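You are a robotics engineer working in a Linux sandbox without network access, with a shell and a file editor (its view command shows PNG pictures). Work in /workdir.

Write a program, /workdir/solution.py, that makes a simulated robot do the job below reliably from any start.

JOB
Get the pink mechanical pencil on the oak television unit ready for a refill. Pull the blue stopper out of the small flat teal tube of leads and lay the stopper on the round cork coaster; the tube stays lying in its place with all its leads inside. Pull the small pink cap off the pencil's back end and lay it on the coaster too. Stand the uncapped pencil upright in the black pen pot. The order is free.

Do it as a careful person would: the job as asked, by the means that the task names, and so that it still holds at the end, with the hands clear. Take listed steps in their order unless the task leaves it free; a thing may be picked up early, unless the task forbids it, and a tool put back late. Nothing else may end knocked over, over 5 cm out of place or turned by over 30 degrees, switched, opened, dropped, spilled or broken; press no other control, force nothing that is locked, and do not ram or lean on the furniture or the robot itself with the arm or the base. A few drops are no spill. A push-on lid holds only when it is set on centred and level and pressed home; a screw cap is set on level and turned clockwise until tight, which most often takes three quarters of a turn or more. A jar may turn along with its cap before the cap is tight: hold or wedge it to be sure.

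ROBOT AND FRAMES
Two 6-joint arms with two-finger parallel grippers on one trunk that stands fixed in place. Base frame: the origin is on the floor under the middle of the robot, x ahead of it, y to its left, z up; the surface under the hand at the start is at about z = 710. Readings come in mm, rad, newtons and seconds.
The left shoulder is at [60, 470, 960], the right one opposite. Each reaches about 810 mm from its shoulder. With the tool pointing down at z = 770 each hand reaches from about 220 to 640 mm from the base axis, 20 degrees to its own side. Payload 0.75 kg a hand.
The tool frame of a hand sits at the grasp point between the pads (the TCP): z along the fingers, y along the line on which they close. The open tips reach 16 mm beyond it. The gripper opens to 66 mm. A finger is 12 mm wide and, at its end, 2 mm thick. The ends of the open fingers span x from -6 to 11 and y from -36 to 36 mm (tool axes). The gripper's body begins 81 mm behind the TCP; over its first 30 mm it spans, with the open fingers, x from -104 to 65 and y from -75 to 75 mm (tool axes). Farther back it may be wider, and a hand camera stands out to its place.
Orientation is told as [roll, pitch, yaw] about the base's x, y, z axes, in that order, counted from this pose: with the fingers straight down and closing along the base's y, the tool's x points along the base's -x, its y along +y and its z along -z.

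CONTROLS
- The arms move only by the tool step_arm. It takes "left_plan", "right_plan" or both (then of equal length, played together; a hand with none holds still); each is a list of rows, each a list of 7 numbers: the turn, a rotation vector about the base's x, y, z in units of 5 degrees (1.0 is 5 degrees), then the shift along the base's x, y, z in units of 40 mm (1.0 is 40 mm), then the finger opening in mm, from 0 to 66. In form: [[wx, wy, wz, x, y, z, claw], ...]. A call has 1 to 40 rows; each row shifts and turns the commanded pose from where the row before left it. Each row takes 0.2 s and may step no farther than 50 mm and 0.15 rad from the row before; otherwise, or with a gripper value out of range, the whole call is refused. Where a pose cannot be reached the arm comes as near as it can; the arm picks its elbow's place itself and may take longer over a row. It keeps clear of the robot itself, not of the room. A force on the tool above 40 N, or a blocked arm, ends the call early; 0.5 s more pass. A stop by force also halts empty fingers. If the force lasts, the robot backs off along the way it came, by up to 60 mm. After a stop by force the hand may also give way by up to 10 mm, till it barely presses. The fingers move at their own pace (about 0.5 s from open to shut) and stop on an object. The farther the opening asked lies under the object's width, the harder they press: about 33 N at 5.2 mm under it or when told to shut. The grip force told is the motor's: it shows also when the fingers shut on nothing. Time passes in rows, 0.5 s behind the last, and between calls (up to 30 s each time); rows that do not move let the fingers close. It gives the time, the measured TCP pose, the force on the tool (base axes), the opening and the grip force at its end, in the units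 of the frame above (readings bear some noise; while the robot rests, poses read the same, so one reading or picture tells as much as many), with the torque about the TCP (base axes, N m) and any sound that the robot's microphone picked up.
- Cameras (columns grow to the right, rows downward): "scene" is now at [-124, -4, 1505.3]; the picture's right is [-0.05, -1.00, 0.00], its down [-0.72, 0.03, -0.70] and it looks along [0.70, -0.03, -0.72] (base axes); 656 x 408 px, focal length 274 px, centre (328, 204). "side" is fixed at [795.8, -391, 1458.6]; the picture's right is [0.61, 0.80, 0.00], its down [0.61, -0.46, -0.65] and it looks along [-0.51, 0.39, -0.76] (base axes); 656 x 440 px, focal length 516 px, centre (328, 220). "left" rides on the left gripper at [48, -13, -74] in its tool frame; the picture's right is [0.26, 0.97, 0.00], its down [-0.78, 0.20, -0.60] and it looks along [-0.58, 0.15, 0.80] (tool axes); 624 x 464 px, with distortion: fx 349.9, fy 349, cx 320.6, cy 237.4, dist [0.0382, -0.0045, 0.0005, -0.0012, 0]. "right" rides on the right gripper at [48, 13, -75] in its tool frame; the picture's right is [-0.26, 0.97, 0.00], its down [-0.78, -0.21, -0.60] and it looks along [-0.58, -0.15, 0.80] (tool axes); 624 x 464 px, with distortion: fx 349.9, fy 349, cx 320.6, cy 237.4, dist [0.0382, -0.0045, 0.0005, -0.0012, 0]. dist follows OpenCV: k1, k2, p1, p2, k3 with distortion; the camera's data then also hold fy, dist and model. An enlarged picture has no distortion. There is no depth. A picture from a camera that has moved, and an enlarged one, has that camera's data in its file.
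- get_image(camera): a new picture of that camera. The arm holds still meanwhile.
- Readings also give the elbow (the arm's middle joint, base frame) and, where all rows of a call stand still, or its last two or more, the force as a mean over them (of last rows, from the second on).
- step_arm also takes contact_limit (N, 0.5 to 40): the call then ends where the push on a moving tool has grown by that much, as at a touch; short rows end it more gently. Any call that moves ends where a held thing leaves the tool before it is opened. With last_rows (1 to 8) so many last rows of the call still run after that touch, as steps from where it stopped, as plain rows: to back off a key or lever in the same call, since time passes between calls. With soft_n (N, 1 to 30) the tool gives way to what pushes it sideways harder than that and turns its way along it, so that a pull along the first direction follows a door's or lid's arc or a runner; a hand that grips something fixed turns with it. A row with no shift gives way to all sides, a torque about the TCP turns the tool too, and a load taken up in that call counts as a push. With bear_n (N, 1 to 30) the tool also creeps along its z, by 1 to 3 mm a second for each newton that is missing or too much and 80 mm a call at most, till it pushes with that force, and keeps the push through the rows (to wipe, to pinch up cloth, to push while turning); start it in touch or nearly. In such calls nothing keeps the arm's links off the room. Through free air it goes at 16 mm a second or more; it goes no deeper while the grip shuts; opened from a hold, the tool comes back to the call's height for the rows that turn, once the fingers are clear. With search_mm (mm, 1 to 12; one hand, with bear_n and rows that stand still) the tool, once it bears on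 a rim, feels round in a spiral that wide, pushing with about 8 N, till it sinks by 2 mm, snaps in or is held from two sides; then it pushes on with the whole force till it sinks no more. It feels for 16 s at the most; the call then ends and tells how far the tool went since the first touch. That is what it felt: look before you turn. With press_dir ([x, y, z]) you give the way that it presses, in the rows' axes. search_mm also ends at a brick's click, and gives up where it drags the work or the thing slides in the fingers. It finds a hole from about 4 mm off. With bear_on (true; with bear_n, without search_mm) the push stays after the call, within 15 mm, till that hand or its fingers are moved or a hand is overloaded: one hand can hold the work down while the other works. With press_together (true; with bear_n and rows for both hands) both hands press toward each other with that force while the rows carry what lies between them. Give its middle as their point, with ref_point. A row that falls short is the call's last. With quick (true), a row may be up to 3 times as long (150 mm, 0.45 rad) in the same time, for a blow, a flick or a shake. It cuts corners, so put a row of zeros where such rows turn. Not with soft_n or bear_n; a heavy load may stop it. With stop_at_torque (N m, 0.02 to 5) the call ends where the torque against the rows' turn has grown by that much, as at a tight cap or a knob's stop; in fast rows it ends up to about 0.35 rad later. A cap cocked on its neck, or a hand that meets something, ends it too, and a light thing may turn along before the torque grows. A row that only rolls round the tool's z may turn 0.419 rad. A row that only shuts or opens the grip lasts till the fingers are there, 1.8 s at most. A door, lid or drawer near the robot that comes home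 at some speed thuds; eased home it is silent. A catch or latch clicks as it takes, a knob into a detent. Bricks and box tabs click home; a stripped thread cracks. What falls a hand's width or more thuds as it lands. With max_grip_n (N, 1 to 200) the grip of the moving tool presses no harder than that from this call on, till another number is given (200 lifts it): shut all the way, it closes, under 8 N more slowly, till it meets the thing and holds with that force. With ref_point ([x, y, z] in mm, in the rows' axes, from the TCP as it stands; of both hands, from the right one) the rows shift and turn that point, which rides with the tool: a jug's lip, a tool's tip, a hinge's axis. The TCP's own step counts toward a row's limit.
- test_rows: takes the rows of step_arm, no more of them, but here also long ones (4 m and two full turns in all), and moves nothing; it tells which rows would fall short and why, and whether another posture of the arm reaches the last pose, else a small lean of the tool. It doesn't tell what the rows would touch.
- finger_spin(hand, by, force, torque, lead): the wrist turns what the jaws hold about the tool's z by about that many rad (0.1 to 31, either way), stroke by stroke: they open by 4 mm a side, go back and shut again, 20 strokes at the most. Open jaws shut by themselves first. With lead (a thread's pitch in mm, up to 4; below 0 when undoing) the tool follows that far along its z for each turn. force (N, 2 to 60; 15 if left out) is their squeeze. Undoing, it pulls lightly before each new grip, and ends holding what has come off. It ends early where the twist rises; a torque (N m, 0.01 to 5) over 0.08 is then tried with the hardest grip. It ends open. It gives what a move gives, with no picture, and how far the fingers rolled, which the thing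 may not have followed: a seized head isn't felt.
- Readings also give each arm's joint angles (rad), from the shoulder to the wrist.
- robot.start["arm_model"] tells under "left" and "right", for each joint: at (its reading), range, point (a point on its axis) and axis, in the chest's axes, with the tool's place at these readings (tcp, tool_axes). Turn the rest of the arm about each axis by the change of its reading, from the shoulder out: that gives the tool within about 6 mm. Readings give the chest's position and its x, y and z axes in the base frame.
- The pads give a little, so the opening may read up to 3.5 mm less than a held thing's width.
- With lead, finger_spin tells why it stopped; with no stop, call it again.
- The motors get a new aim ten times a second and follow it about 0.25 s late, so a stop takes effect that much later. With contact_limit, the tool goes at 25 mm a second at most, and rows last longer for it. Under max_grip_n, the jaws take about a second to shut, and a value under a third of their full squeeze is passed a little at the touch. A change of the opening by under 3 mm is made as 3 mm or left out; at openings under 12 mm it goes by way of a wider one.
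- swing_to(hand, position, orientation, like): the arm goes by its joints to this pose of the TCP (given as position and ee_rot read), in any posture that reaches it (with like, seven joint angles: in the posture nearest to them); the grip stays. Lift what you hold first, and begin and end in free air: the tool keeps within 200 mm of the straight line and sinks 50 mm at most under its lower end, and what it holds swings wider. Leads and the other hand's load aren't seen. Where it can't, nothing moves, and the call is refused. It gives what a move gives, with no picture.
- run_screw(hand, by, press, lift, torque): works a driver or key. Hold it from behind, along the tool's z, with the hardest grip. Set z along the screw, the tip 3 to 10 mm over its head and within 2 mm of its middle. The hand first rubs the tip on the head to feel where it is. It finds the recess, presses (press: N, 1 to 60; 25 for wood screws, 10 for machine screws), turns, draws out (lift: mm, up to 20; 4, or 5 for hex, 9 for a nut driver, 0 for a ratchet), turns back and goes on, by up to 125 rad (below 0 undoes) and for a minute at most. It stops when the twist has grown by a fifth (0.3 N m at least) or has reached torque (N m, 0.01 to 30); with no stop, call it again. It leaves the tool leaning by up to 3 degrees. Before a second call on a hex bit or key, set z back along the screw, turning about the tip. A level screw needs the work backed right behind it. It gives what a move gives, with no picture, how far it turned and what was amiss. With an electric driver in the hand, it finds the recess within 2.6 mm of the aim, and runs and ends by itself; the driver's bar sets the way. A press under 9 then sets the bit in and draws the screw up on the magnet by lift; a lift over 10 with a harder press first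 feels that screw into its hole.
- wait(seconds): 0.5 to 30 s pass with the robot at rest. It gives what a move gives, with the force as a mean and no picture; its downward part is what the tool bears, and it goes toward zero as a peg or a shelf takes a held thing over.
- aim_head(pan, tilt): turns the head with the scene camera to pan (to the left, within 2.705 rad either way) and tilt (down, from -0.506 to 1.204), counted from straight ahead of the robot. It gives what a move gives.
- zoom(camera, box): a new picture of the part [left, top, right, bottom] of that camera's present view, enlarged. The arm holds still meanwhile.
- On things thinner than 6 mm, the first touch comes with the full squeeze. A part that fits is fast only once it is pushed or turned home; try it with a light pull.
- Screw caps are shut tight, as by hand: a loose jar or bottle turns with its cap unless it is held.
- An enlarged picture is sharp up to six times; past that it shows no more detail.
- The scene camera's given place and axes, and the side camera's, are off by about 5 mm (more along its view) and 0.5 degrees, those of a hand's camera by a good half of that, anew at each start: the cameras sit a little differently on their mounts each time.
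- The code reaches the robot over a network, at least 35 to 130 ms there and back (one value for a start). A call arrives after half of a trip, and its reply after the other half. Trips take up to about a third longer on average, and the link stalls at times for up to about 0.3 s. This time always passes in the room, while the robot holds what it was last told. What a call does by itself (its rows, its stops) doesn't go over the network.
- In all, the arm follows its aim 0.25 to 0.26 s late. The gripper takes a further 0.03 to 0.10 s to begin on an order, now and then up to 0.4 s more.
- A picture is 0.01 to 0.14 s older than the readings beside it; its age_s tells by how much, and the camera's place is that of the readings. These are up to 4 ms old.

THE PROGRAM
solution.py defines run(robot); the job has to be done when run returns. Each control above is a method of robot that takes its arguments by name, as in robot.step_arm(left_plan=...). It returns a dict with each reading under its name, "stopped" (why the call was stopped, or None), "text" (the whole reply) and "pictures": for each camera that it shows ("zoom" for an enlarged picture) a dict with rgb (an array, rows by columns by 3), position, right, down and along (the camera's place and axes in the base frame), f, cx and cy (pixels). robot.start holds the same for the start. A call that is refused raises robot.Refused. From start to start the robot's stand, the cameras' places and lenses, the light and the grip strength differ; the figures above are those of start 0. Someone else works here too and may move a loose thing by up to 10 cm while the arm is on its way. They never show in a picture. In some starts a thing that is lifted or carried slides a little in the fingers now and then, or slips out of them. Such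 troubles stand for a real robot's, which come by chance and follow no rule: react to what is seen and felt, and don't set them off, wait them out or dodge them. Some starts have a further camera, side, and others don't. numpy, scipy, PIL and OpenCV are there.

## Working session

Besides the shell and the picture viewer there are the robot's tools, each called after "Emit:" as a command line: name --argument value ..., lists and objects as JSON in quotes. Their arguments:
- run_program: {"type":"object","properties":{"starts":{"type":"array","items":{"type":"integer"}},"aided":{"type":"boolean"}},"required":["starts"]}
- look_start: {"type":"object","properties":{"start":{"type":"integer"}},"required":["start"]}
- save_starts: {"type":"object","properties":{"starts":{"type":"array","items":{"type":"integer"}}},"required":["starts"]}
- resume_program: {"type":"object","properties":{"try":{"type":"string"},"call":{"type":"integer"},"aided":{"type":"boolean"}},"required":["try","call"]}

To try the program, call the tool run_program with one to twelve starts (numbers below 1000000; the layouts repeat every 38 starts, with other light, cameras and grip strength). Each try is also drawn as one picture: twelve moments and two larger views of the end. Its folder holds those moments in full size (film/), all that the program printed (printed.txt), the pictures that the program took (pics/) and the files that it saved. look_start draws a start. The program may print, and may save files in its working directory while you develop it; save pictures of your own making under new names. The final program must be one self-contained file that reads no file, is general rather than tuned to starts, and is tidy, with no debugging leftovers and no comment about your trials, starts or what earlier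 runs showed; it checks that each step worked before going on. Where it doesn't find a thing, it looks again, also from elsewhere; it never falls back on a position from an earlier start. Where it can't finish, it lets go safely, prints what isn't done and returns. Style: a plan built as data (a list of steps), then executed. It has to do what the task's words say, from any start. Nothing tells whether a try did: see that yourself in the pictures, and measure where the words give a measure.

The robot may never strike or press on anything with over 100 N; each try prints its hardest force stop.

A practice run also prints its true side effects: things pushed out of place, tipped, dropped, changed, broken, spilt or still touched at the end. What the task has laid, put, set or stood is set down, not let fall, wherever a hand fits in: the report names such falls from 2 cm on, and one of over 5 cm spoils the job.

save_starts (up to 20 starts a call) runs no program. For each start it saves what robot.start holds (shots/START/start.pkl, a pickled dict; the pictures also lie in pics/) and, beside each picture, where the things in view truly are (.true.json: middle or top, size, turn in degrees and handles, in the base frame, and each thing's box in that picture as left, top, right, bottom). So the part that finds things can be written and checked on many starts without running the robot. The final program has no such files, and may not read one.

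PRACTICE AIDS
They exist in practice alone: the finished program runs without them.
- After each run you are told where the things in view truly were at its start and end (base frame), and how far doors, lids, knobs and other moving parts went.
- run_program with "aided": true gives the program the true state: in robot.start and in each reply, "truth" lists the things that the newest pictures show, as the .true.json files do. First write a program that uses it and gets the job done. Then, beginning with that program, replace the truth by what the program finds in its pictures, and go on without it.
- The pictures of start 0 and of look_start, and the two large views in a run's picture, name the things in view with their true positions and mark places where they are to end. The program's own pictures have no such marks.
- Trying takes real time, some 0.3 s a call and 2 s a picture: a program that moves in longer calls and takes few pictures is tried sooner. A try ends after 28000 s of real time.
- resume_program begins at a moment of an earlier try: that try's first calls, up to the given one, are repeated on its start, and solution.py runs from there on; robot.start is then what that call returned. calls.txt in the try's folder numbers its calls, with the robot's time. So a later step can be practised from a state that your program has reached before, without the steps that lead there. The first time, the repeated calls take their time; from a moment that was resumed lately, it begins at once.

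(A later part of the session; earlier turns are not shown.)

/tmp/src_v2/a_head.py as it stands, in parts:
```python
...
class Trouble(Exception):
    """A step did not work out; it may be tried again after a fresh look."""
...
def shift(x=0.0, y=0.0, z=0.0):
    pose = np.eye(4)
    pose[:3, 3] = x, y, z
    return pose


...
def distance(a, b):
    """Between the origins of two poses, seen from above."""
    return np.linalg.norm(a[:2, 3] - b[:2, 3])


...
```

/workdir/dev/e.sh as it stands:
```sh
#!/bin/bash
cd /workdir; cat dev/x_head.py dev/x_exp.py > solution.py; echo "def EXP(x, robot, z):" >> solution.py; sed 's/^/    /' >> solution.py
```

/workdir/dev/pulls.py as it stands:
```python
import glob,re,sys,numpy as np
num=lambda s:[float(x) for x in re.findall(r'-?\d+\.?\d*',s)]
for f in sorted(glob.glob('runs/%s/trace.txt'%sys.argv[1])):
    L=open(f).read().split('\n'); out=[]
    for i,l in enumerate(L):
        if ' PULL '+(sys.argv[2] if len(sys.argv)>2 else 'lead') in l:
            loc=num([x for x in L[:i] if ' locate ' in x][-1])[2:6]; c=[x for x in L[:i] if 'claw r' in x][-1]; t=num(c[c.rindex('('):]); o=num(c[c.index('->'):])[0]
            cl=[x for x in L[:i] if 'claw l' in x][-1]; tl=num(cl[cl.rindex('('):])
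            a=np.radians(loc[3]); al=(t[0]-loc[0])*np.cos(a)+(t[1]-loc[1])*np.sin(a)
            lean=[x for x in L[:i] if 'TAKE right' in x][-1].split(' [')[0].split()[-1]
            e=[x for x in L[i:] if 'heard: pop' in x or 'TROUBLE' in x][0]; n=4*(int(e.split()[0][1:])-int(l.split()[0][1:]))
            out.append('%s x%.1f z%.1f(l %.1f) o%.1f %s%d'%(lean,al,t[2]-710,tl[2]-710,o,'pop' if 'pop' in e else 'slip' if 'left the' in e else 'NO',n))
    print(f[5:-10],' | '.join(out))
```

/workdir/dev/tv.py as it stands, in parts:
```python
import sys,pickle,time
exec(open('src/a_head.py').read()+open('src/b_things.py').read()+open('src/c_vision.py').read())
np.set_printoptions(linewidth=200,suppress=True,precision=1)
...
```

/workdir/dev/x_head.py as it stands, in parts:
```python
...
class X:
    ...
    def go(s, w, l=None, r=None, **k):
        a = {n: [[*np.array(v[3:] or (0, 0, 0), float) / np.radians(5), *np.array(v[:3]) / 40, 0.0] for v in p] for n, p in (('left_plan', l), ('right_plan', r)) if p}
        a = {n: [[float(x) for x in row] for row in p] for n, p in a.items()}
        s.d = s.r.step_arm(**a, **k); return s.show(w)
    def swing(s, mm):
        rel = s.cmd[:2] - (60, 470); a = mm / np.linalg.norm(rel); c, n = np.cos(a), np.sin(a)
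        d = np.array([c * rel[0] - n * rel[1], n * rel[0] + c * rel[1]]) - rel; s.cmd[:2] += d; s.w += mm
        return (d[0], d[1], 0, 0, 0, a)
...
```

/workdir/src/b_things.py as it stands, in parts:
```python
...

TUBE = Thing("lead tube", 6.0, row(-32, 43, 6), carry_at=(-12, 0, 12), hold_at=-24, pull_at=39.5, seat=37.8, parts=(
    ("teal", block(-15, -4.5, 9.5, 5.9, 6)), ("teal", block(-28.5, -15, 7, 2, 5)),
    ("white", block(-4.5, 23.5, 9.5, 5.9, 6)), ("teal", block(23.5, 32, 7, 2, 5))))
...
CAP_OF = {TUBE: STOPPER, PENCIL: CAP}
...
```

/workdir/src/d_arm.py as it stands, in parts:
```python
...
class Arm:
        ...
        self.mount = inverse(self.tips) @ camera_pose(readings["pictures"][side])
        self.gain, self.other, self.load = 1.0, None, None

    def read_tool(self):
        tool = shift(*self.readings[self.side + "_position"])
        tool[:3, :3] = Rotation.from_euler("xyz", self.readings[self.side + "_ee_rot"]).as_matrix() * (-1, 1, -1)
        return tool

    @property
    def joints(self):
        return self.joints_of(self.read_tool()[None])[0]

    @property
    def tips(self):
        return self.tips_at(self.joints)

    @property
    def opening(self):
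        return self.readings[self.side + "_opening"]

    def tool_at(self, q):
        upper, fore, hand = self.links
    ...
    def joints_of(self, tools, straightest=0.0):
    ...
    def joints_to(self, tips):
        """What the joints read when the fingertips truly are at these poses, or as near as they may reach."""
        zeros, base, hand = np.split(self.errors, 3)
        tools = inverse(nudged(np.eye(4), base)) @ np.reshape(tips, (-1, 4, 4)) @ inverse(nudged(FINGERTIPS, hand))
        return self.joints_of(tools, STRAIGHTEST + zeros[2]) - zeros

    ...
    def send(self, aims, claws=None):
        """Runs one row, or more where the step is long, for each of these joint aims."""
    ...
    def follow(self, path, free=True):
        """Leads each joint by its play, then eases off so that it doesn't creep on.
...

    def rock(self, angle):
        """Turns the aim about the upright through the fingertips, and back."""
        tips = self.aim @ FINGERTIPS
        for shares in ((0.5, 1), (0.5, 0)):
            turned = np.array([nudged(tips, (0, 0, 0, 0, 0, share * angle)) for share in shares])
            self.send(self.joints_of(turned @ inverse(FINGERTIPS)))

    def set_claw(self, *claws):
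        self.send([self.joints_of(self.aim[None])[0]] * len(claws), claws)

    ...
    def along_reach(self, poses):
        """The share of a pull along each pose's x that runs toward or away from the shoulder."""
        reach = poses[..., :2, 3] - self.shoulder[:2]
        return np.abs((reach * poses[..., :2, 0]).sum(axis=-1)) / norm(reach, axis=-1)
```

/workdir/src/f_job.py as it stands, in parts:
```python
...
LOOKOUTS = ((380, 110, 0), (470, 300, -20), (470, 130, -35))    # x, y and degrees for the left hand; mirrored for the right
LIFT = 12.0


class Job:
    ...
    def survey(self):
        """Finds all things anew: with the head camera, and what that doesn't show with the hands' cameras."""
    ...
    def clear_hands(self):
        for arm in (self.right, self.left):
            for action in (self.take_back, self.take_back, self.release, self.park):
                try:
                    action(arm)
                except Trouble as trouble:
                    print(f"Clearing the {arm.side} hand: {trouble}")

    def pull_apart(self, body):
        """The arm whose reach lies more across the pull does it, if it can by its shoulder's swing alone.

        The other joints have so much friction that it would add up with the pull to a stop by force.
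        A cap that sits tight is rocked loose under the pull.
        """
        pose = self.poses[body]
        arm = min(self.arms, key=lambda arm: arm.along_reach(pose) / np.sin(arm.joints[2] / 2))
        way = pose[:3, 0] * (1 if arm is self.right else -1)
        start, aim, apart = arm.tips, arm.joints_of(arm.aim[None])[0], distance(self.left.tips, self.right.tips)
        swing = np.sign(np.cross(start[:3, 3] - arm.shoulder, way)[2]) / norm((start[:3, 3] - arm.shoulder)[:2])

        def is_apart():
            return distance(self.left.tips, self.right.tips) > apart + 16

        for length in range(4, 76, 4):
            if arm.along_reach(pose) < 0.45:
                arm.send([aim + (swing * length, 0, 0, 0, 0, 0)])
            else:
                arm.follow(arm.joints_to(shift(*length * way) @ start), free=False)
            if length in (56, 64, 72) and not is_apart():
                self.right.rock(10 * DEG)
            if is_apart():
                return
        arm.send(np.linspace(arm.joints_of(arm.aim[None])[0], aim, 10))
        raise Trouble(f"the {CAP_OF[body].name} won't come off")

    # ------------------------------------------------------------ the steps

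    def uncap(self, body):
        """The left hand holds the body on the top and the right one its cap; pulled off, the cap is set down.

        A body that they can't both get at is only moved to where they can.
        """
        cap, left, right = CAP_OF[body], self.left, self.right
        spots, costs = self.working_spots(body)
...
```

Emit:
resume_program --try "029_start50" --call 105 --aided true

```text
start 50: the program ran to its end; ended at 187 s after 22 calls; force stops 0; side effects: lead tube was pushed out of place; lead tube is still touched; picture: runs/037_start50/film.png
truly, at the start (base frame, mm): lead tube middle [415.0, 120.0, 713.0], turned -90.0 degrees; pink pencil button middle [469.0, -129.0, 715.0], slid to -0.0 (shut 0.0, open 3.0); mechanical pencil middle [470.0, -61.0, 716.0], turned 0.0 degrees; pen pot middle [590.0, -150.0, 759.0], turned -90.0 degrees; lead tube cap middle [380.0, 120.0, 713.0], turned -90.0 degrees; fine pencil lead middle [416.0, 118.0, 712.0], turned -90.0 degrees; coaster middle [560.0, 50.0, 713.0], turned -90.0 degrees; pencil cap middle [469.0, -133.0, 715.0], turned 0.0 degrees
truly, at the end (base frame, mm): lead tube middle [430.0, 134.0, 724.0], turned -46.0 degrees; pink pencil button middle [469.0, -129.0, 715.0], slid to -0.0 (shut 0.0, open 3.0); mechanical pencil middle [470.0, -61.0, 716.0], turned 0.0 degrees; pen pot middle [590.0, -150.0, 759.0], turned -90.0 degrees; lead tube cap middle [406.0, 110.0, 724.0], turned -46.0 degrees; fine pencil lead middle [433.0, 134.0, 723.0], turned -45.0 degrees; fine pencil lead middle [430.0, 137.0, 723.0], turned -45.0 degrees; fine pencil lead middle [430.0, 135.0, 723.0], turned -45.0 degrees; fine pencil lead middle [431.0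, 133.0, 723.0], turned -45.0 degrees; fine pencil lead middle [428.0, 134.0, 723.0], turned -45.0 degrees; fine pencil lead middle [429.0, 132.0, 723.0], turned -45.0 degrees; coaster middle [560.0, 50.0, 713.0], turned -90.0 degrees; paper sheet middle [730.0, -55.0, 710.0], its own corners [[621.0, 91.0, 710.0], [628.0, -206.0, 710.0], [838.0, -200.0, 710.0], [831.0, 97.0, 710.0]], 100% lying open
truly, parts that move: pink pencil button slides from 0 (shut) to 3 (open) mm: -0 at the start, -0 to -0 on the way, -0 at the end
start [449.3 134.1 730.1] [-1  1  6] | [382.4  84.8 726.1] [-3 -5  2] d83.2 11.1 10.9  
[43.4 41.7]
lifted [446.  136.1 737.5] [ 18 -10 -11] | [382.5  84.4 725.8] [2 3 0] d82.7 11.1 21.9  
soft [445.7 135.9 738.7] [13 -7 -8] | [380.7  85.7 726.2] [-2 -1  1] d83.1 11.1 11.6  
w8 [446.  136.2 738.9] [  8 -10  -8] | [381.   85.8 726.4] [-2 -4  1] d83.2 11.1 11.6  
before [451.4 143.7 740.9] [-12  -1  -4] | [383.3  87.1 728.8] [2 2 0] d89.4 11.1 11.9  
[46.7 42.3] 33.0 9.3
w28 [461.2 156.2 740.8] [ 6 -2  0] | [381.8  86.2 727.5] [ -6 -12   1] d106.7 11.1 0.0 stopped in row 1 (right hand): the held thing left the tool; the comma
```

View /workdir/runs/037_start50/z.png

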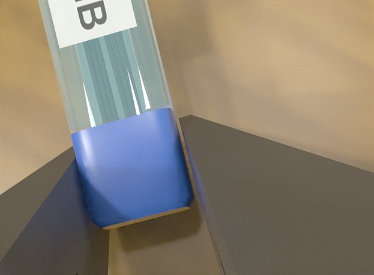

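```bash
cd /workdir && cat >> dev/x_exp.py <<'E'
def joints(x, side, shoulder=0.0, elbow=0.0):
    p = np.array(x.d[side + '_position']); s = np.array([60, 470 if side == 'left' else -470, 960.]); e = np.array(x.d[side + '_elbow'])
    u = (e - s)[:2] / np.linalg.norm((e - s)[:2]); ax = np.array([-u[1], u[0], 0])
    return (*(np.cross(ax * shoulder, p - s) + np.cross(ax * elbow, p - e)), *(ax * (shoulder + elbow)))
E
dev/e.sh <<'E'
x.go('w52', l=[x.swing(52 / 7) for i in range(7)])
for i in range(14):
    r = x.go('elbow', r=[joints(x, 'right', 0.002, 0.005)]); print(np.array(x.d['right_joint angles'])[[0, 1, 3, 4, 5]] * 1e3, end=' ')
    if r: break
E
```

```text
(no output)
```

Emit:
resume_program --try "013_start42" --call 99 --aided true

```text
start 42: the program ran to its end; ended at 165 s after 7 calls; force stops 0; side effects: lead tube was pushed out of place; lead tube is still touched; lead tube/cap is still touched; picture: runs/038_start42/film.png
truly, at the start (base frame, mm): lead tube middle [415.0, 120.0, 713.0], turned -90.0 degrees; pink pencil button middle [469.0, -129.0, 715.0], slid to -0.0 (shut 0.0, open 3.0); mechanical pencil middle [470.0, -61.0, 716.0], turned 0.0 degrees; pen pot middle [590.0, -150.0, 759.0], turned -90.0 degrees; lead tube cap middle [380.0, 120.0, 713.0], turned -90.0 degrees; fine pencil lead middle [416.0, 118.0, 712.0], turned -90.0 degrees; coaster middle [560.0, 50.0, 713.0], turned -90.0 degrees; pencil cap middle [469.0, -133.0, 715.0], turned 0.0 degrees
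truly, at the end (base frame, mm): lead tube middle [444.0, 144.0, 713.0], turned -44.0 degrees; pink pencil button middle [469.0, -129.0, 715.0], slid to -0.0 (shut 0.0, open 3.0); mechanical pencil middle [470.0, -61.0, 716.0], turned 0.0 degrees; pen pot middle [590.0, -150.0, 759.0], turned -90.0 degrees; lead tube cap middle [395.0, 93.0, 713.0], turned -48.0 degrees; fine pencil lead middle [443.0, 138.0, 712.0], turned -44.0 degrees; fine pencil lead middle [440.0, 139.0, 712.0], turned -44.0 degrees; fine pencil lead middle [440.0, 138.0, 712.0], turned -44.0 degrees; fine pencil lead middle [440.0, 136.0, 712.0], turned -44.0 degrees; fine pencil lead middle [438.0, 137.0, 712.0], turned -44.0 degrees; fine pencil lead middle [438.0, 135.0, 712.0], turned -44.0 degrees; coaster middle [560.0, 50.0, 713.0], turned -90.0 degrees; pencil cap middle [469.0, -133.0, 715.0], turned 0.0 degrees; paper sheet middle [730.0, -54.0, 710.0], its own corners [[621.0, 91.0, 710.0], [629.0, -206.0, 710.0], [838.0, -200.0, 710.0], [831.0, 97.0, 710.0]], 100% lying open
truly, parts that move: pink pencil button slides from 0 (shut) to 3 (open) mm: -0 at the start, -0 to -0 on the way, -0 at the end
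start [448.  140.5 728.3] [-2  2  6] | [383.1  85.4 724.8] [2 3 3] d85.2 11.1 10.9  
[36.5 37.8]
w52 [453.5 144.2 729.5] [-12 -19   4] | [389.6  86.  727.5] [ 7  5 -1] d86.5 11.1 10.9  
elbow [453.5 144.5 729.4] [-12 -18   4] | [389.7  86.  727.7] [10 16 -3] d86.6 11.1 10.9  
[1108. 1051. 1110. -548.  469.] elbow [453.5 144.7 729.4] [-13 -18   4] | [389.9  86.1 727.7] [11 15 -3] d86.5 11.1 10.9  
[1108. 1051. 1110. -545.  468.] elbow [453.3 144.9 729.1] [-12 -19   3] | [389.9  86.  727.7] [ 9  8 -2] d86.5 11.1 10.9  
[1108. 1051. 1110. -546.  468.] elbow [453.2 145.  729. ] [ -8 -21   4] | [389.8  85.9 727.6] [19 29 -4] d86.7 11.1 10.9  
[1108. 1051. 1110. -550.  468.] elbow [453.  145.1 728.7] [ -8 -22   4] | [389.8  85.7 727.2] [18 25 -2] d86.7 11.1 10.9  
[1108. 1051. 1114. -555.  464.] elbow [472.9 171.4 728.2] [ 1 -6  6] | [386.7  83.3 724.7] [10 16  4] d123.3 11.1 10.9  POP
[1112. 1049. 1121. -552.  473.]
```

```bash
cd /workdir && python3 - <<'E'
def sub(f,a,b):
    s=open(f).read(); assert s.count(a)==1,(f,a,s.count(a)); open(f,'w').write(s.replace(a,b))
s=open('src/d_arm.py').read()
a=s.index('    def rock('); b=s.index('    def set_claw(')
s=s[:a]+s[b:]
open('src/d_arm.py','w').write(s)
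sub('src/d_arm.py','''    @property
    def tips(self):''','''    @property
    def aimed_joints(self):
        return self.joints_of(self.aim[None])[0]

    @property
    def tips(self):''')
sub('src/d_arm.py','self.send([self.joints_of(self.aim[None])[0]] * len(claws), claws)','self.send([self.aimed_joints] * len(claws), claws)')
sub('src/b_things.py','pull_at=39.5,','pull_at=39,')
s=open('src/f_job.py').read()
a=s.index('    def pull_apart('); b=s.index('    # ------------------------------------------------------------ the steps')
s=s[:a]+'''    def pull_apart(self, body):
        """The arm whose reach lies more across the pull winds up, if it can by its shoulder's swing alone.

        The other joints have so much friction that it would add up with the pull to a stop by force.
        The swing holds more than it can pull, so for a tight cap the other arm then draws its elbow in.
        """
        pose = self.poses[body]
        arm = min(self.arms, key=lambda arm: arm.along_reach(pose) / np.sin(arm.joints[2] / 2))
        way = pose[:3, 0] * (1 if arm is self.right else -1)
        start, aim, apart = arm.tips, arm.aimed_joints, distance(self.left.tips, self.right.tips)
        swing = np.sign(np.cross(start[:3, 3] - arm.shoulder, way)[2]) / norm((start[:3, 3] - arm.shoulder)[:2])
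        for length in range(4, 104, 4):
            if length > 52:
                arm.other.send([arm.other.aimed_joints + ELBOW_DRAW])
            elif arm.along_reach(pose) < 0.45:
                arm.send([aim + (swing * length, 0, 0, 0, 0, 0)])
            else:
                arm.follow(arm.joints_to(shift(*length * way) @ start), free=False)
            if distance(self.left.tips, self.right.tips) > apart + 16:
                return
        arm.send(np.linspace(arm.aimed_joints, aim, 10))
        raise Trouble(f"the {CAP_OF[body].name} won't come off")

'''+s[b:]
s=s.replace('LIFT = 12.0\n','LIFT = 12.0\nELBOW_DRAW = np.array([0, 3, 5, 0, 0, 0]) / 1000\n')
open('src/f_job.py','w').write(s)
E
cat > dev/x_first.py <<'E'

def execute(plan, job):
    pulls = Job.pull_apart
    def once(self, body):
        try: pulls(self, body); print('popped')
        except Trouble as t: print(str(t)[:90])
        raise SystemExit
    Job.pull_apart = once
    try:
        for i in range(4):
            try: job.uncap(TUBE)
            except Trouble as t: print(t)
            job.clear_hands(); job.survey()
    except SystemExit: pass
E
./build.sh dev/x_first.py
```

```text
1285 lines
```

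Emit:
run_program --starts '[42,52,55,57,58,60]' --aided true

```text
start 42: the program ran to its end; ended at 174 s after 116 calls; force stops 0; side effects: lead tube was pushed out of place; lead tube is still touched; lead tube/cap is still touched; picture: runs/039_start42/film.png
truly, at the start (base frame, mm): lead tube middle [415.0, 120.0, 713.0], turned -90.0 degrees; pink pencil button middle [469.0, -129.0, 715.0], slid to -0.0 (shut 0.0, open 3.0); mechanical pencil middle [470.0, -61.0, 716.0], turned 0.0 degrees; pen pot middle [590.0, -150.0, 759.0], turned -90.0 degrees; lead tube cap middle [380.0, 120.0, 713.0], turned -90.0 degrees; fine pencil lead middle [416.0, 118.0, 712.0], turned -90.0 degrees; coaster middle [560.0, 50.0, 713.0], turned -90.0 degrees; pencil cap middle [469.0, -133.0, 715.0], turned 0.0 degrees
truly, at the end (base frame, mm): lead tube middle [442.0, 141.0, 714.0], turned -44.0 degrees; pink pencil button middle [469.0, -129.0, 715.0], slid to -0.0 (shut 0.0, open 3.0); mechanical pencil middle [470.0, -61.0, 716.0], turned 0.0 degrees; pen pot middle [590.0, -150.0, 759.0], turned -90.0 degrees; lead tube cap middle [395.0, 92.0, 713.0], turned -49.0 degrees; fine pencil lead middle [441.0, 136.0, 713.0], turned -44.0 degrees; fine pencil lead middle [438.0, 137.0, 713.0], turned -44.0 degrees; fine pencil lead middle [438.0, 135.0, 713.0], turned -44.0 degrees; fine pencil lead middle [438.0, 134.0, 713.0], turned -44.0 degrees; fine pencil lead middle [436.0, 134.0, 713.0], turned -44.0 degrees; fine pencil lead middle [436.0, 132.0, 713.0], turned -44.0 degrees; coaster middle [560.0, 50.0, 713.0], turned -90.0 degrees; pencil cap middle [469.0, -133.0, 715.0], turned 0.0 degrees; paper sheet middle [730.0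, -54.0, 710.0], its own corners [[621.0, 91.0, 710.0], [629.0, -206.0, 710.0], [838.0, -200.0, 710.0], [831.0, 97.0, 710.0]], 100% lying open
truly, parts that move: pink pencil button slides from 0 (shut) to 3 (open) mm: -0 at the start, -0 to -0 on the way, -0 at the end
popped
Not done, or not seen to be done: pull the stopper out of the tube; lay the stopper on the coaster; leave the tube lying in its place; pull the cap off the pencil; lay the cap on the coaster; stand the pencil in the pot

start 52: the program ran to its end; ended at 161 s after 109 calls; force stops 0; side effects: lead tube was pushed out of place; lead tube is still touched; picture: runs/039_start52/film.png
truly, at the start (base frame, mm): lead tube middle [515.0, 120.0, 713.0], turned -90.0 degrees; pink pencil button middle [569.0, -129.0, 715.0], slid to -0.0 (shut 0.0, open 3.0); mechanical pencil middle [570.0, -61.0, 716.0], turned 0.0 degrees; pen pot middle [690.0, -150.0, 759.0], turned -90.0 degrees; lead tube cap middle [480.0, 120.0, 713.0], turned -90.0 degrees
truly, at the end (base frame, mm): lead tube middle [471.0, 139.0, 713.0], turned -40.0 degrees; pink pencil button middle [569.0, -129.0, 715.0], slid to -0.0 (shut 0.0, open 3.0); mechanical pencil middle [570.0, -61.0, 716.0], turned 0.0 degrees; pen pot middle [690.0, -150.0, 759.0], turned -90.0 degrees; fine pencil lead middle [474.0, 139.0, 712.0], turned -40.0 degrees; fine pencil lead middle [470.0, 142.0, 712.0], turned -40.0 degrees; fine pencil lead middle [471.0, 140.0, 712.0], turned -40.0 degrees; fine pencil lead middle [471.0, 138.0, 712.0], turned -40.0 degrees; fine pencil lead middle [469.0, 139.0, 712.0], turned -40.0 degrees; fine pencil lead middle [469.0, 137.0, 712.0], turned -40.0 degrees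; lead tube cap middle [450.0, 113.0, 713.0], turned -40.0 degrees; coaster middle [660.0, 50.0, 713.0], turned -90.0 degrees; book middle [492.0, 120.0, 487.0], turned -90.0 degrees; book middle [492.0, 84.0, 487.0], turned -90.0 degrees; book middle [492.0, 48.0, 487.0], turned -90.0 degrees; book middle [492.0, 12.0, 487.0], turned -90.0 degrees
truly, parts that move: pink pencil button slides from 0 (shut) to 3 (open) mm: -0 at the start, -0 to -0 on the way, -0 at the end
stopped in row 1 (right hand): the held thing left the tool; the commanded pose is now the
Not done, or not seen to be done: pull the stopper out of the tube; lay the stopper on the coaster; leave the tube lying in its place; pull the cap off the pencil; lay the cap on the coaster; stand the pencil in the pot

start 55: the program ran to its end; ended at 153 s after 112 calls; force stops 1, the hardest at 40 N; side effects: lead tube was pushed out of place; lead tube is still touched; lead tube/cap is still touched; picture: runs/039_start55/film.png
truly, at the start (base frame, mm): lead tube middle [465.0, 170.0, 713.0], turned -90.0 degrees; pink pencil button middle [519.0, -79.0, 715.0], slid to -0.0 (shut 0.0, open 3.0); mechanical pencil middle [520.0, -11.0, 716.0], turned 0.0 degrees; pen pot middle [640.0, -100.0, 759.0], turned -90.0 degrees; lead tube cap middle [430.0, 170.0, 713.0], turned -90.0 degrees; coaster middle [610.0, 100.0, 713.0], turned -90.0 degrees
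truly, at the end (base frame, mm): lead tube middle [435.0, 131.0, 717.0], turned -42.0 degrees; pink pencil button middle [519.0, -79.0, 715.0], slid to -0.0 (shut 0.0, open 3.0); mechanical pencil middle [520.0, -11.0, 716.0], turned 0.0 degrees; pen pot middle [640.0, -100.0, 759.0], turned -90.0 degrees; lead tube cap middle [412.0, 106.0, 717.0], turned -42.0 degrees; fine pencil lead middle [435.0, 134.0, 716.0], turned -42.0 degrees; fine pencil lead middle [438.0, 131.0, 716.0], turned -42.0 degrees; fine pencil lead middle [435.0, 132.0, 716.0], turned -41.0 degrees; fine pencil lead middle [436.0, 130.0, 716.0], turned -42.0 degrees; fine pencil lead middle [433.0, 131.0, 716.0], turned -41.0 degrees; fine pencil lead middle [434.0, 129.0, 716.0], turned -42.0 degrees; coaster middle [610.0, 100.0, 713.0], turned -90.0 degrees; book middle [442.0, 170.0, 487.0], turned -90.0 degrees; book middle [442.0, 134.0, 487.0], turned -90.0 degrees; book middle [442.0, 98.0, 487.0], turned -90.0 degrees; book middle [442.0, 62.0, 487.0], turned -90.0 degrees
truly, parts that move: pink pencil button slides from 0 (shut) to 3 (open) mm: -0 at the start, -0 to -0 on the way, -0 at the end
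stopped in row 1 (right hand): the force on the tool passed its limit at 40 N (the reading
Not done, or not seen to be done: pull the stopper out of the tube; lay the stopper on the coaster; leave the tube lying in its place; pull the cap off the pencil; lay the cap on the coaster; stand the pencil in the pot

start 57: the program ran to its end; ended at 166 s after 113 calls; force stops 1, the hardest at 40 N; side effects: lead tube was pushed out of place; lead tube is still touched; lead tube/cap is still touched; picture: runs/039_start57/film.png
truly, at the start (base frame, mm): lead tube middle [465.0, 120.0, 713.0], turned -90.0 degrees; pink pencil button middle [519.0, -129.0, 715.0], slid to -0.0 (shut 0.0, open 3.0); mechanical pencil middle [520.0, -61.0, 716.0], turned 0.0 degrees; pen pot middle [640.0, -150.0, 759.0], turned -90.0 degrees; lead tube cap middle [430.0, 120.0, 713.0], turned -90.0 degrees; pencil cap middle [519.0, -133.0, 715.0], turned 0.0 degrees; coaster middle [610.0, 50.0, 713.0], turned -90.0 degrees
truly, at the end (base frame, mm): lead tube middle [442.0, 112.0, 718.0], turned -47.0 degrees; mechanical pencil middle [520.0, -61.0, 716.0], turned 0.0 degrees; pen pot middle [640.0, -150.0, 759.0], turned -90.0 degrees; lead tube cap middle [418.0, 89.0, 719.0], turned -47.0 degrees; fine pencil lead middle [445.0, 112.0, 717.0], turned -47.0 degrees; fine pencil lead middle [442.0, 115.0, 717.0], turned -47.0 degrees; fine pencil lead middle [443.0, 113.0, 717.0], turned -47.0 degrees; fine pencil lead middle [443.0, 111.0, 717.0], turned -46.0 degrees; fine pencil lead middle [440.0, 112.0, 717.0], turned -46.0 degrees; fine pencil lead middle [441.0, 110.0, 717.0], turned -46.0 degrees; coaster middle [610.0, 50.0, 713.0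], turned -90.0 degrees; book middle [442.0, 120.0, 487.0], turned -90.0 degrees; book middle [442.0, 84.0, 487.0], turned -90.0 degrees; book middle [442.0, 48.0, 487.0], turned -90.0 degrees; book middle [442.0, 12.0, 487.0], turned -90.0 degrees; book middle [442.0, -24.0, 487.0], turned -90.0 degrees
truly, parts that move: pink pencil button slides from 0 (shut) to 3 (open) mm: -0 at the start, -0 to -0 on the way, -0 at the end
stopped in row 1 (right hand): the force on the tool passed its limit at 40 N (the reading
Not done, or not seen to be done: pull the stopper out of the tube; lay the stopper on the coaster; leave the tube lying in its place; pull the cap off the pencil; lay the cap on the coaster; stand the pencil in the pot

start 58: the program ran to its end; ended at 164 s after 111 calls; force stops 1, the hardest at 40 N; side effects: lead tube is still touched; lead tube/cap is still touched; picture: runs/039_start58/film.png
truly, at the start (base frame, mm): lead tube middle [415.0, 120.0, 713.0], turned -90.0 degrees; pink pencil button middle [469.0, -129.0, 715.0], slid to -0.0 (shut 0.0, open 3.0); mechanical pencil middle [470.0, -61.0, 716.0], turned 0.0 degrees; pen pot middle [590.0, -150.0, 759.0], turned -90.0 degrees; lead tube cap middle [380.0, 120.0, 713.0], turned -90.0 degrees; fine pencil lead middle [414.0, 119.0, 712.0], turned -90.0 degrees; fine pencil lead middle [416.0, 118.0, 712.0], turned -90.0 degrees; coaster middle [560.0, 50.0, 713.0], turned -90.0 degrees
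truly, at the end (base frame, mm): lead tube middle [427.0, 121.0, 719.0], turned -47.0 degrees; pink pencil button middle [469.0, -129.0, 715.0], slid to -0.0 (shut 0.0, open 3.0); mechanical pencil middle [470.0, -61.0, 716.0], turned 0.0 degrees; pen pot middle [590.0, -150.0, 759.0], turned -90.0 degrees; lead tube cap middle [402.0, 98.0, 720.0], turned -48.0 degrees; fine pencil lead middle [426.0, 124.0, 718.0], turned -47.0 degrees; fine pencil lead middle [430.0, 120.0, 718.0], turned -46.0 degrees; fine pencil lead middle [427.0, 122.0, 718.0], turned -46.0 degrees; fine pencil lead middle [427.0, 120.0, 718.0], turned -46.0 degrees; fine pencil lead middle [424.0, 121.0, 718.0], turned -47.0 degrees; fine pencil lead middle [425.0, 119.0, 718.0], turned -47.0 degrees; coaster middle [560.0, 50.0, 713.0], turned -90.0 degrees; paper sheet middle [730.0, -55.0, 710.0], its own corners [[621.0, 91.0, 710.0], [628.0, -206.0, 710.0], [838.0, -200.0, 710.0], [831.0, 97.0, 710.0]], 100% lying open
truly, parts that move: pink pencil button slides from 0 (shut) to 3 (open) mm: -0 at the start, -0 to -0 on the way, -0 at the end
stopped in row 1 (right hand): the force on the tool passed its limit at 40 N (the reading
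Not done, or not seen to be done: pull the stopper out of the tube; lay the stopper on the coaster; leave the tube lying in its place; pull the cap off the pencil; lay the cap on the coaster; stand the pencil in the pot

start 60: the program ran to its end; ended at 166 s after 119 calls; force stops 0; side effects: lead tube was pushed out of place; lead tube is still touched; lead tube/cap is still touched; picture: runs/039_start60/film.png
truly, at the start (base frame, mm): lead tube middle [515.0, 120.0, 713.0], turned -90.0 degrees; pink pencil button middle [569.0, -129.0, 715.0], slid to -0.0 (shut 0.0, open 3.0); mechanical pencil middle [570.0, -61.0, 716.0], turned 0.0 degrees; pen pot middle [690.0, -150.0, 759.0], turned -90.0 degrees; lead tube cap middle [480.0, 120.0, 713.0], turned -90.0 degrees
truly, at the end (base frame, mm): lead tube middle [438.0, 114.0, 713.0], turned -40.0 degrees; mechanical pencil middle [570.0, -61.0, 716.0], turned 0.0 degrees; pen pot middle [690.0, -150.0, 759.0], turned -90.0 degrees; lead tube cap middle [389.0, 58.0, 714.0], turned -44.0 degrees; fine pencil lead middle [437.0, 108.0, 712.0], turned -40.0 degrees; fine pencil lead middle [434.0, 110.0, 712.0], turned -40.0 degrees; fine pencil lead middle [435.0, 108.0, 712.0], turned -40.0 degrees; fine pencil lead middle [435.0, 107.0, 712.0], turned -40.0 degrees; fine pencil lead middle [433.0, 107.0, 712.0], turned -40.0 degrees; fine pencil lead middle [433.0, 105.0, 712.0], turned -40.0 degrees; coaster middle [660.0, 50.0, 713.0], turned -90.0 degrees; book middle [492.0, 120.0, 487.0], turned -90.0 degrees; book middle [492.0, 84.0, 487.0], turned -90.0 degrees; book middle [492.0, 48.0, 487.0], turned -90.0 degrees; book middle [492.0, 12.0, 487.0], turned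 -90.0 degrees; book middle [492.0, -24.0, 487.0], turned -90.0 degrees
truly, parts that move: pink pencil button slides from 0 (shut) to 3 (open) mm: -0 at the start, -0 to -0 on the way, -0 at the end
popped
Not done, or not seen to be done: pull the stopper out of the tube; lay the stopper on the coaster; leave the tube lying in its place; pull the cap off the pencil; lay the cap on the coaster; stand the pencil in the pot
```

```bash
cd /workdir; python3 dev/pulls.py '039_*'; for s in 42 52 55 57 58 60; do echo "== $s $(grep -m1 PULL runs/039_start$s/trace.txt)"; grep "   pull" runs/039_start$s/trace.txt | tail -n +12 | sed -E 's/ +/ /g; s/^(#[0-9]+) pull \([^)]*\) (\[[^]]*\]) o[0-9.]+ \([^,]*,[^,]*,([^,]*),[^)]*\)/\1 \2 z\3/' | tr '\n' '|'; echo; done
```

```text
039_start42 l34 x38.0 z6.1(l 5.6) o10.9 pop64
039_start52 l34 x39.3 z4.0(l 3.5) o11.1 slip52
039_start55 l34 x38.3 z3.0(l 2.3) o10.9 NO72
039_start57 l34 x39.1 z3.4(l 2.2) o10.8 NO64
039_start58 l34 x38.3 z4.2(l 3.2) o10.8 NO60
039_start60 l28 x37.2 z4.1(l 5.1) o11.2 pop76
== 42 #100 PULL lead tube 0.13 0.95
#112 [-17 -14 6] z719.1 [5 3 0] o10.9 d61.8|#113 [-21 -14 6] z719.2 [ 5 3 -1] o10.9 d61.7|#114 [-16 -16 5] z719.8 [17 28 -5] o10.9 d61.5|#115 [-10 -18 4] z719.7 [18 29 -4] o10.9 d61.6|#116 [-3 -4 7] z716.1 [ 9 15 2] o10.9 d95.6|
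== 52 #96 PULL lead tube 0.01 0.98
#108 [-16 -11 1] z718.4 [ 8 8 -4] o11.2 d65.7|
== 55 #94 PULL lead tube 0.05 0.97
#106 [-27 -10 5] z717.6 [ 9 13 -5] o10.9 d63.0|#107 [-18 -16 3] z717.9 [11 12 -5] o10.9 d63.1|#108 [-21 -14 4] z718.7 [18 27 -9] o10.9 d63.3|#109 [-21 -14 2] z718.7 [12 17 -6] o10.9 d63.8|#110 [-21 -14 2] z718.7 [16 24 -5] o10.9 d64.0|#111 [-21 -15 2] z717.2 [20 34 -6] o11.2 d65.8|
== 57 #97 PULL lead tube 0.11 0.96
#109 [-19 -11 2] z718.2 [ 7 8 -4] o10.8 d62.0|#110 [-27 -8 4] z718.8 [ 9 8 -5] o10.8 d62.4|#111 [-25 -9 4] z719.5 [17 24 -7] o10.8 d62.2|#112 [-23 -10 2] z719.5 [15 20 -7] o10.8 d62.3|
== 58 #96 PULL lead tube 0.11 0.95
#108 [-34 -3 7] z720.8 [ 8 7 -2] o10.8 d62.2|#109 [-14 -16 4] z721.2 [ 8 7 -4] o10.8 d62.3|#110 [-16 -15 5] z722.1 [ 9 3 -4] o10.8 d62.1|
== 60 #100 PULL lead tube 0.02 0.98
#112 [-12 -16 3] z717.1 [ 7 10 -4] o11.2 d67.7|#113 [-20 -12 3] z717.4 [ 6 10 -3] o11.2 d67.6|#114 [-18 -13 4] z718.2 [ 6 7 -4] o11.2 d67.8|#115 [-18 -14 4] z718.3 [15 22 -4] o11.2 d67.7|#116 [-18 -14 4] z718.2 [16 29 -4] o11.2 d67.9|#117 [-19 -14 3] z718.0 [18 30 -3] o11.2 d67.9|#118 [-18 -15 3] z717.2 [18 30 -3] o11.2 d68.1|#119 [-14 5 6] z713.9 [10 18 5] o10.8 d107.5|
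```

```bash
cd /workdir && cat build.sh && wc -l src/*.py && cat src/a_head.py src/b_things.py
```

```text
#!/bin/bash
cd /workdir
python3 - "$@" <<'P'
import glob,sys
s='\n\n\n'.join(open(f).read().strip('\n') for f in sorted(glob.glob('src/*.py')))+'\n'
if 'final' not in sys.argv: s+=open('dev/tail.py').read()
for a in sys.argv[1:]:
    if a.endswith('.py'): s+=open(a).read()
compile(s,'solution.py','exec'); open('solution.py','w').write(s); print(s.count('\n'),'lines')
P
   85 src/a_head.py
   51 src/b_things.py
  279 src/c_vision.py
  199 src/d_arm.py
  102 src/e_room.py
  478 src/f_job.py
 1194 total
"""Get a mechanical pencil ready for a refill, with two soft arms that read their own pose only roughly.

The head camera maps the table top. Each hand finds its true pose by matching the wood grain in its own
camera against that map, and lines up on a thing by fitting the thing's outline just before it grips.
Lengths are in mm and angles in rad. Poses are 4 x 4 matrices in the frame of the map.
"""
from collections import Counter
from dataclasses import dataclass
from itertools import product

import cv2
import numpy as np
from scipy.spatial.transform import Rotation

TOP = 710.0
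DEG = np.pi / 180


class Trouble(Exception):
    """A step did not work out; it may be tried again after a fresh look."""


class Stopped(Trouble):
    """The robot cut a move short."""


# ---------------------------------------------------------------- poses

def shift(x=0.0, y=0.0, z=0.0):
    pose = np.eye(4)
    pose[:3, 3] = x, y, z
    return pose


def about_y(angle):
    c, s = np.cos(angle), np.sin(angle)
    return np.array([[c, 0, s, 0], [0, 1, 0, 0], [-s, 0, c, 0], [0, 0, 0, 1]])


def about_z(angle):
    c, s = np.cos(angle), np.sin(angle)
    return np.array([[c, -s, 0, 0], [s, c, 0, 0], [0, 0, 1, 0], [0, 0, 0, 1]])


def lying(x, y, heading=0.0, z=TOP):
    return shift(x, y, z) @ about_z(heading)


def heading_of(pose):
    return np.arctan2(pose[1, 0], pose[0, 0])


def on_top(pose):
    """The nearest pose that lies flat on the top."""
    return lying(pose[0, 3], pose[1, 3], heading_of(pose))


def wrap(angle):
    return (angle + np.pi) % (2 * np.pi) - np.pi


def apply(pose, points):
    return np.asarray(points) @ pose[:3, :3].T + pose[:3, 3]


def nudged(pose, twist):
    """The pose shifted by twist[:3] and turned about its own origin by twist[3:], in base axes."""
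    moved = pose.copy()
    moved[:3, :3] = Rotation.from_rotvec(twist[3:]).as_matrix() @ pose[:3, :3]
    moved[:3, 3] += twist[:3]
    return moved


def twist_between(start, end):
    return np.r_[end[:3, 3] - start[:3, 3], Rotation.from_matrix(end[:3, :3] @ start[:3, :3].T).as_rotvec()]


def distance(a, b):
    """Between the origins of two poses, seen from above."""
    return np.linalg.norm(a[:2, 3] - b[:2, 3])


norm, inverse = np.linalg.norm, np.linalg.inv


# ---------------------------------------------------------------- the things

def block(back, front, width, low, high):
    return np.array(list(product((back, front), (-width / 2, width / 2), (low, high))))


def rod(back, front, diameter, height):
    turn = np.arange(12) * np.pi / 6
    return np.array([(x, diameter / 2 * np.cos(a), height + diameter / 2 * np.sin(a))
                     for x in (back, front) for a in turn])


def row(back, front, radius):
    return tuple((x, 0, radius) for x in np.linspace(back + radius, front - radius, int((front - back) / 12) + 1))


@dataclass(frozen=True, eq=False)
class Thing:
    """Its origin is on the surface under its middle; x runs along it, toward the end that bears a cap."""
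    name: str
    height: float
    footprint: tuple            # discs as (x, y, radius)
    parts: tuple = ()           # convex pieces as (colour, corners); the first one's colour is searched for
    carry_at: tuple = (0.0,)    # where along x it may be picked up
    sides: int = 2              # from how many sides
    hold_at: float = 0.0        # where along x it is held against the pull on its cap
    pull_at: float = 0.0        # where along x its cap is gripped, clear of the seam
    seat: float = 0.0           # where along x the middle of its cap sits


TUBE = Thing("lead tube", 6.0, row(-32, 43, 6), carry_at=(-12, 0, 12), hold_at=-24, pull_at=39, seat=37.8, parts=(
    ("teal", block(-15, -4.5, 9.5, 5.9, 6)), ("teal", block(-28.5, -15, 7, 2, 5)),
    ("white", block(-4.5, 23.5, 9.5, 5.9, 6)), ("teal", block(23.5, 32, 7, 2, 5))))
STOPPER = Thing("stopper", 6.0, ((0, 0, 7),), sides=4, parts=(("blue", block(-5.4, 5.4, 11.4, 0.2, 5.8)),))
PENCIL = Thing("pencil", 11.0, row(-64, 76, 5.5), carry_at=(-25, -5, 12), hold_at=-28, pull_at=70.5, seat=69.5, parts=(
    ("pink", rod(-16.5, 49, 9.3, 5.3)), ("red", rod(-44.5, -16.5, 10.7, 5.4)), ("red", rod(49, 58.5, 9.8, 5.2))))
CAP = Thing("pencil cap", 8.0, row(-7, 7, 4), parts=(("pink", rod(-7, 6, 7.4, 4.6)),))
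COASTER = Thing("coaster", 6.0, ((0, 0, 50),))
POT = Thing("pen pot", 98.0, tuple((38 * np.cos(a), 38 * np.sin(a), 3) for a in np.arange(20) * np.pi / 10))
THINGS = TUBE, STOPPER, PENCIL, CAP, COASTER, POT
CAP_OF = {TUBE: STOPPER, PENCIL: CAP}

# The pencil against the pot: on the middle of its floor, and near its wall, where the rim keeps it from falling across.
UPRIGHT = shift(z=66.5) @ about_y(-np.pi / 2) @ shift(z=-5.3)
PROPPED = shift(-18) @ about_y(-5 * DEG) @ UPRIGHT


def seated(body):
    """The parts of the body's cap, where they are while it is on."""
    return tuple((colour, corners + (body.seat, 0, 0)) for colour, corners in CAP_OF[body].parts)
```

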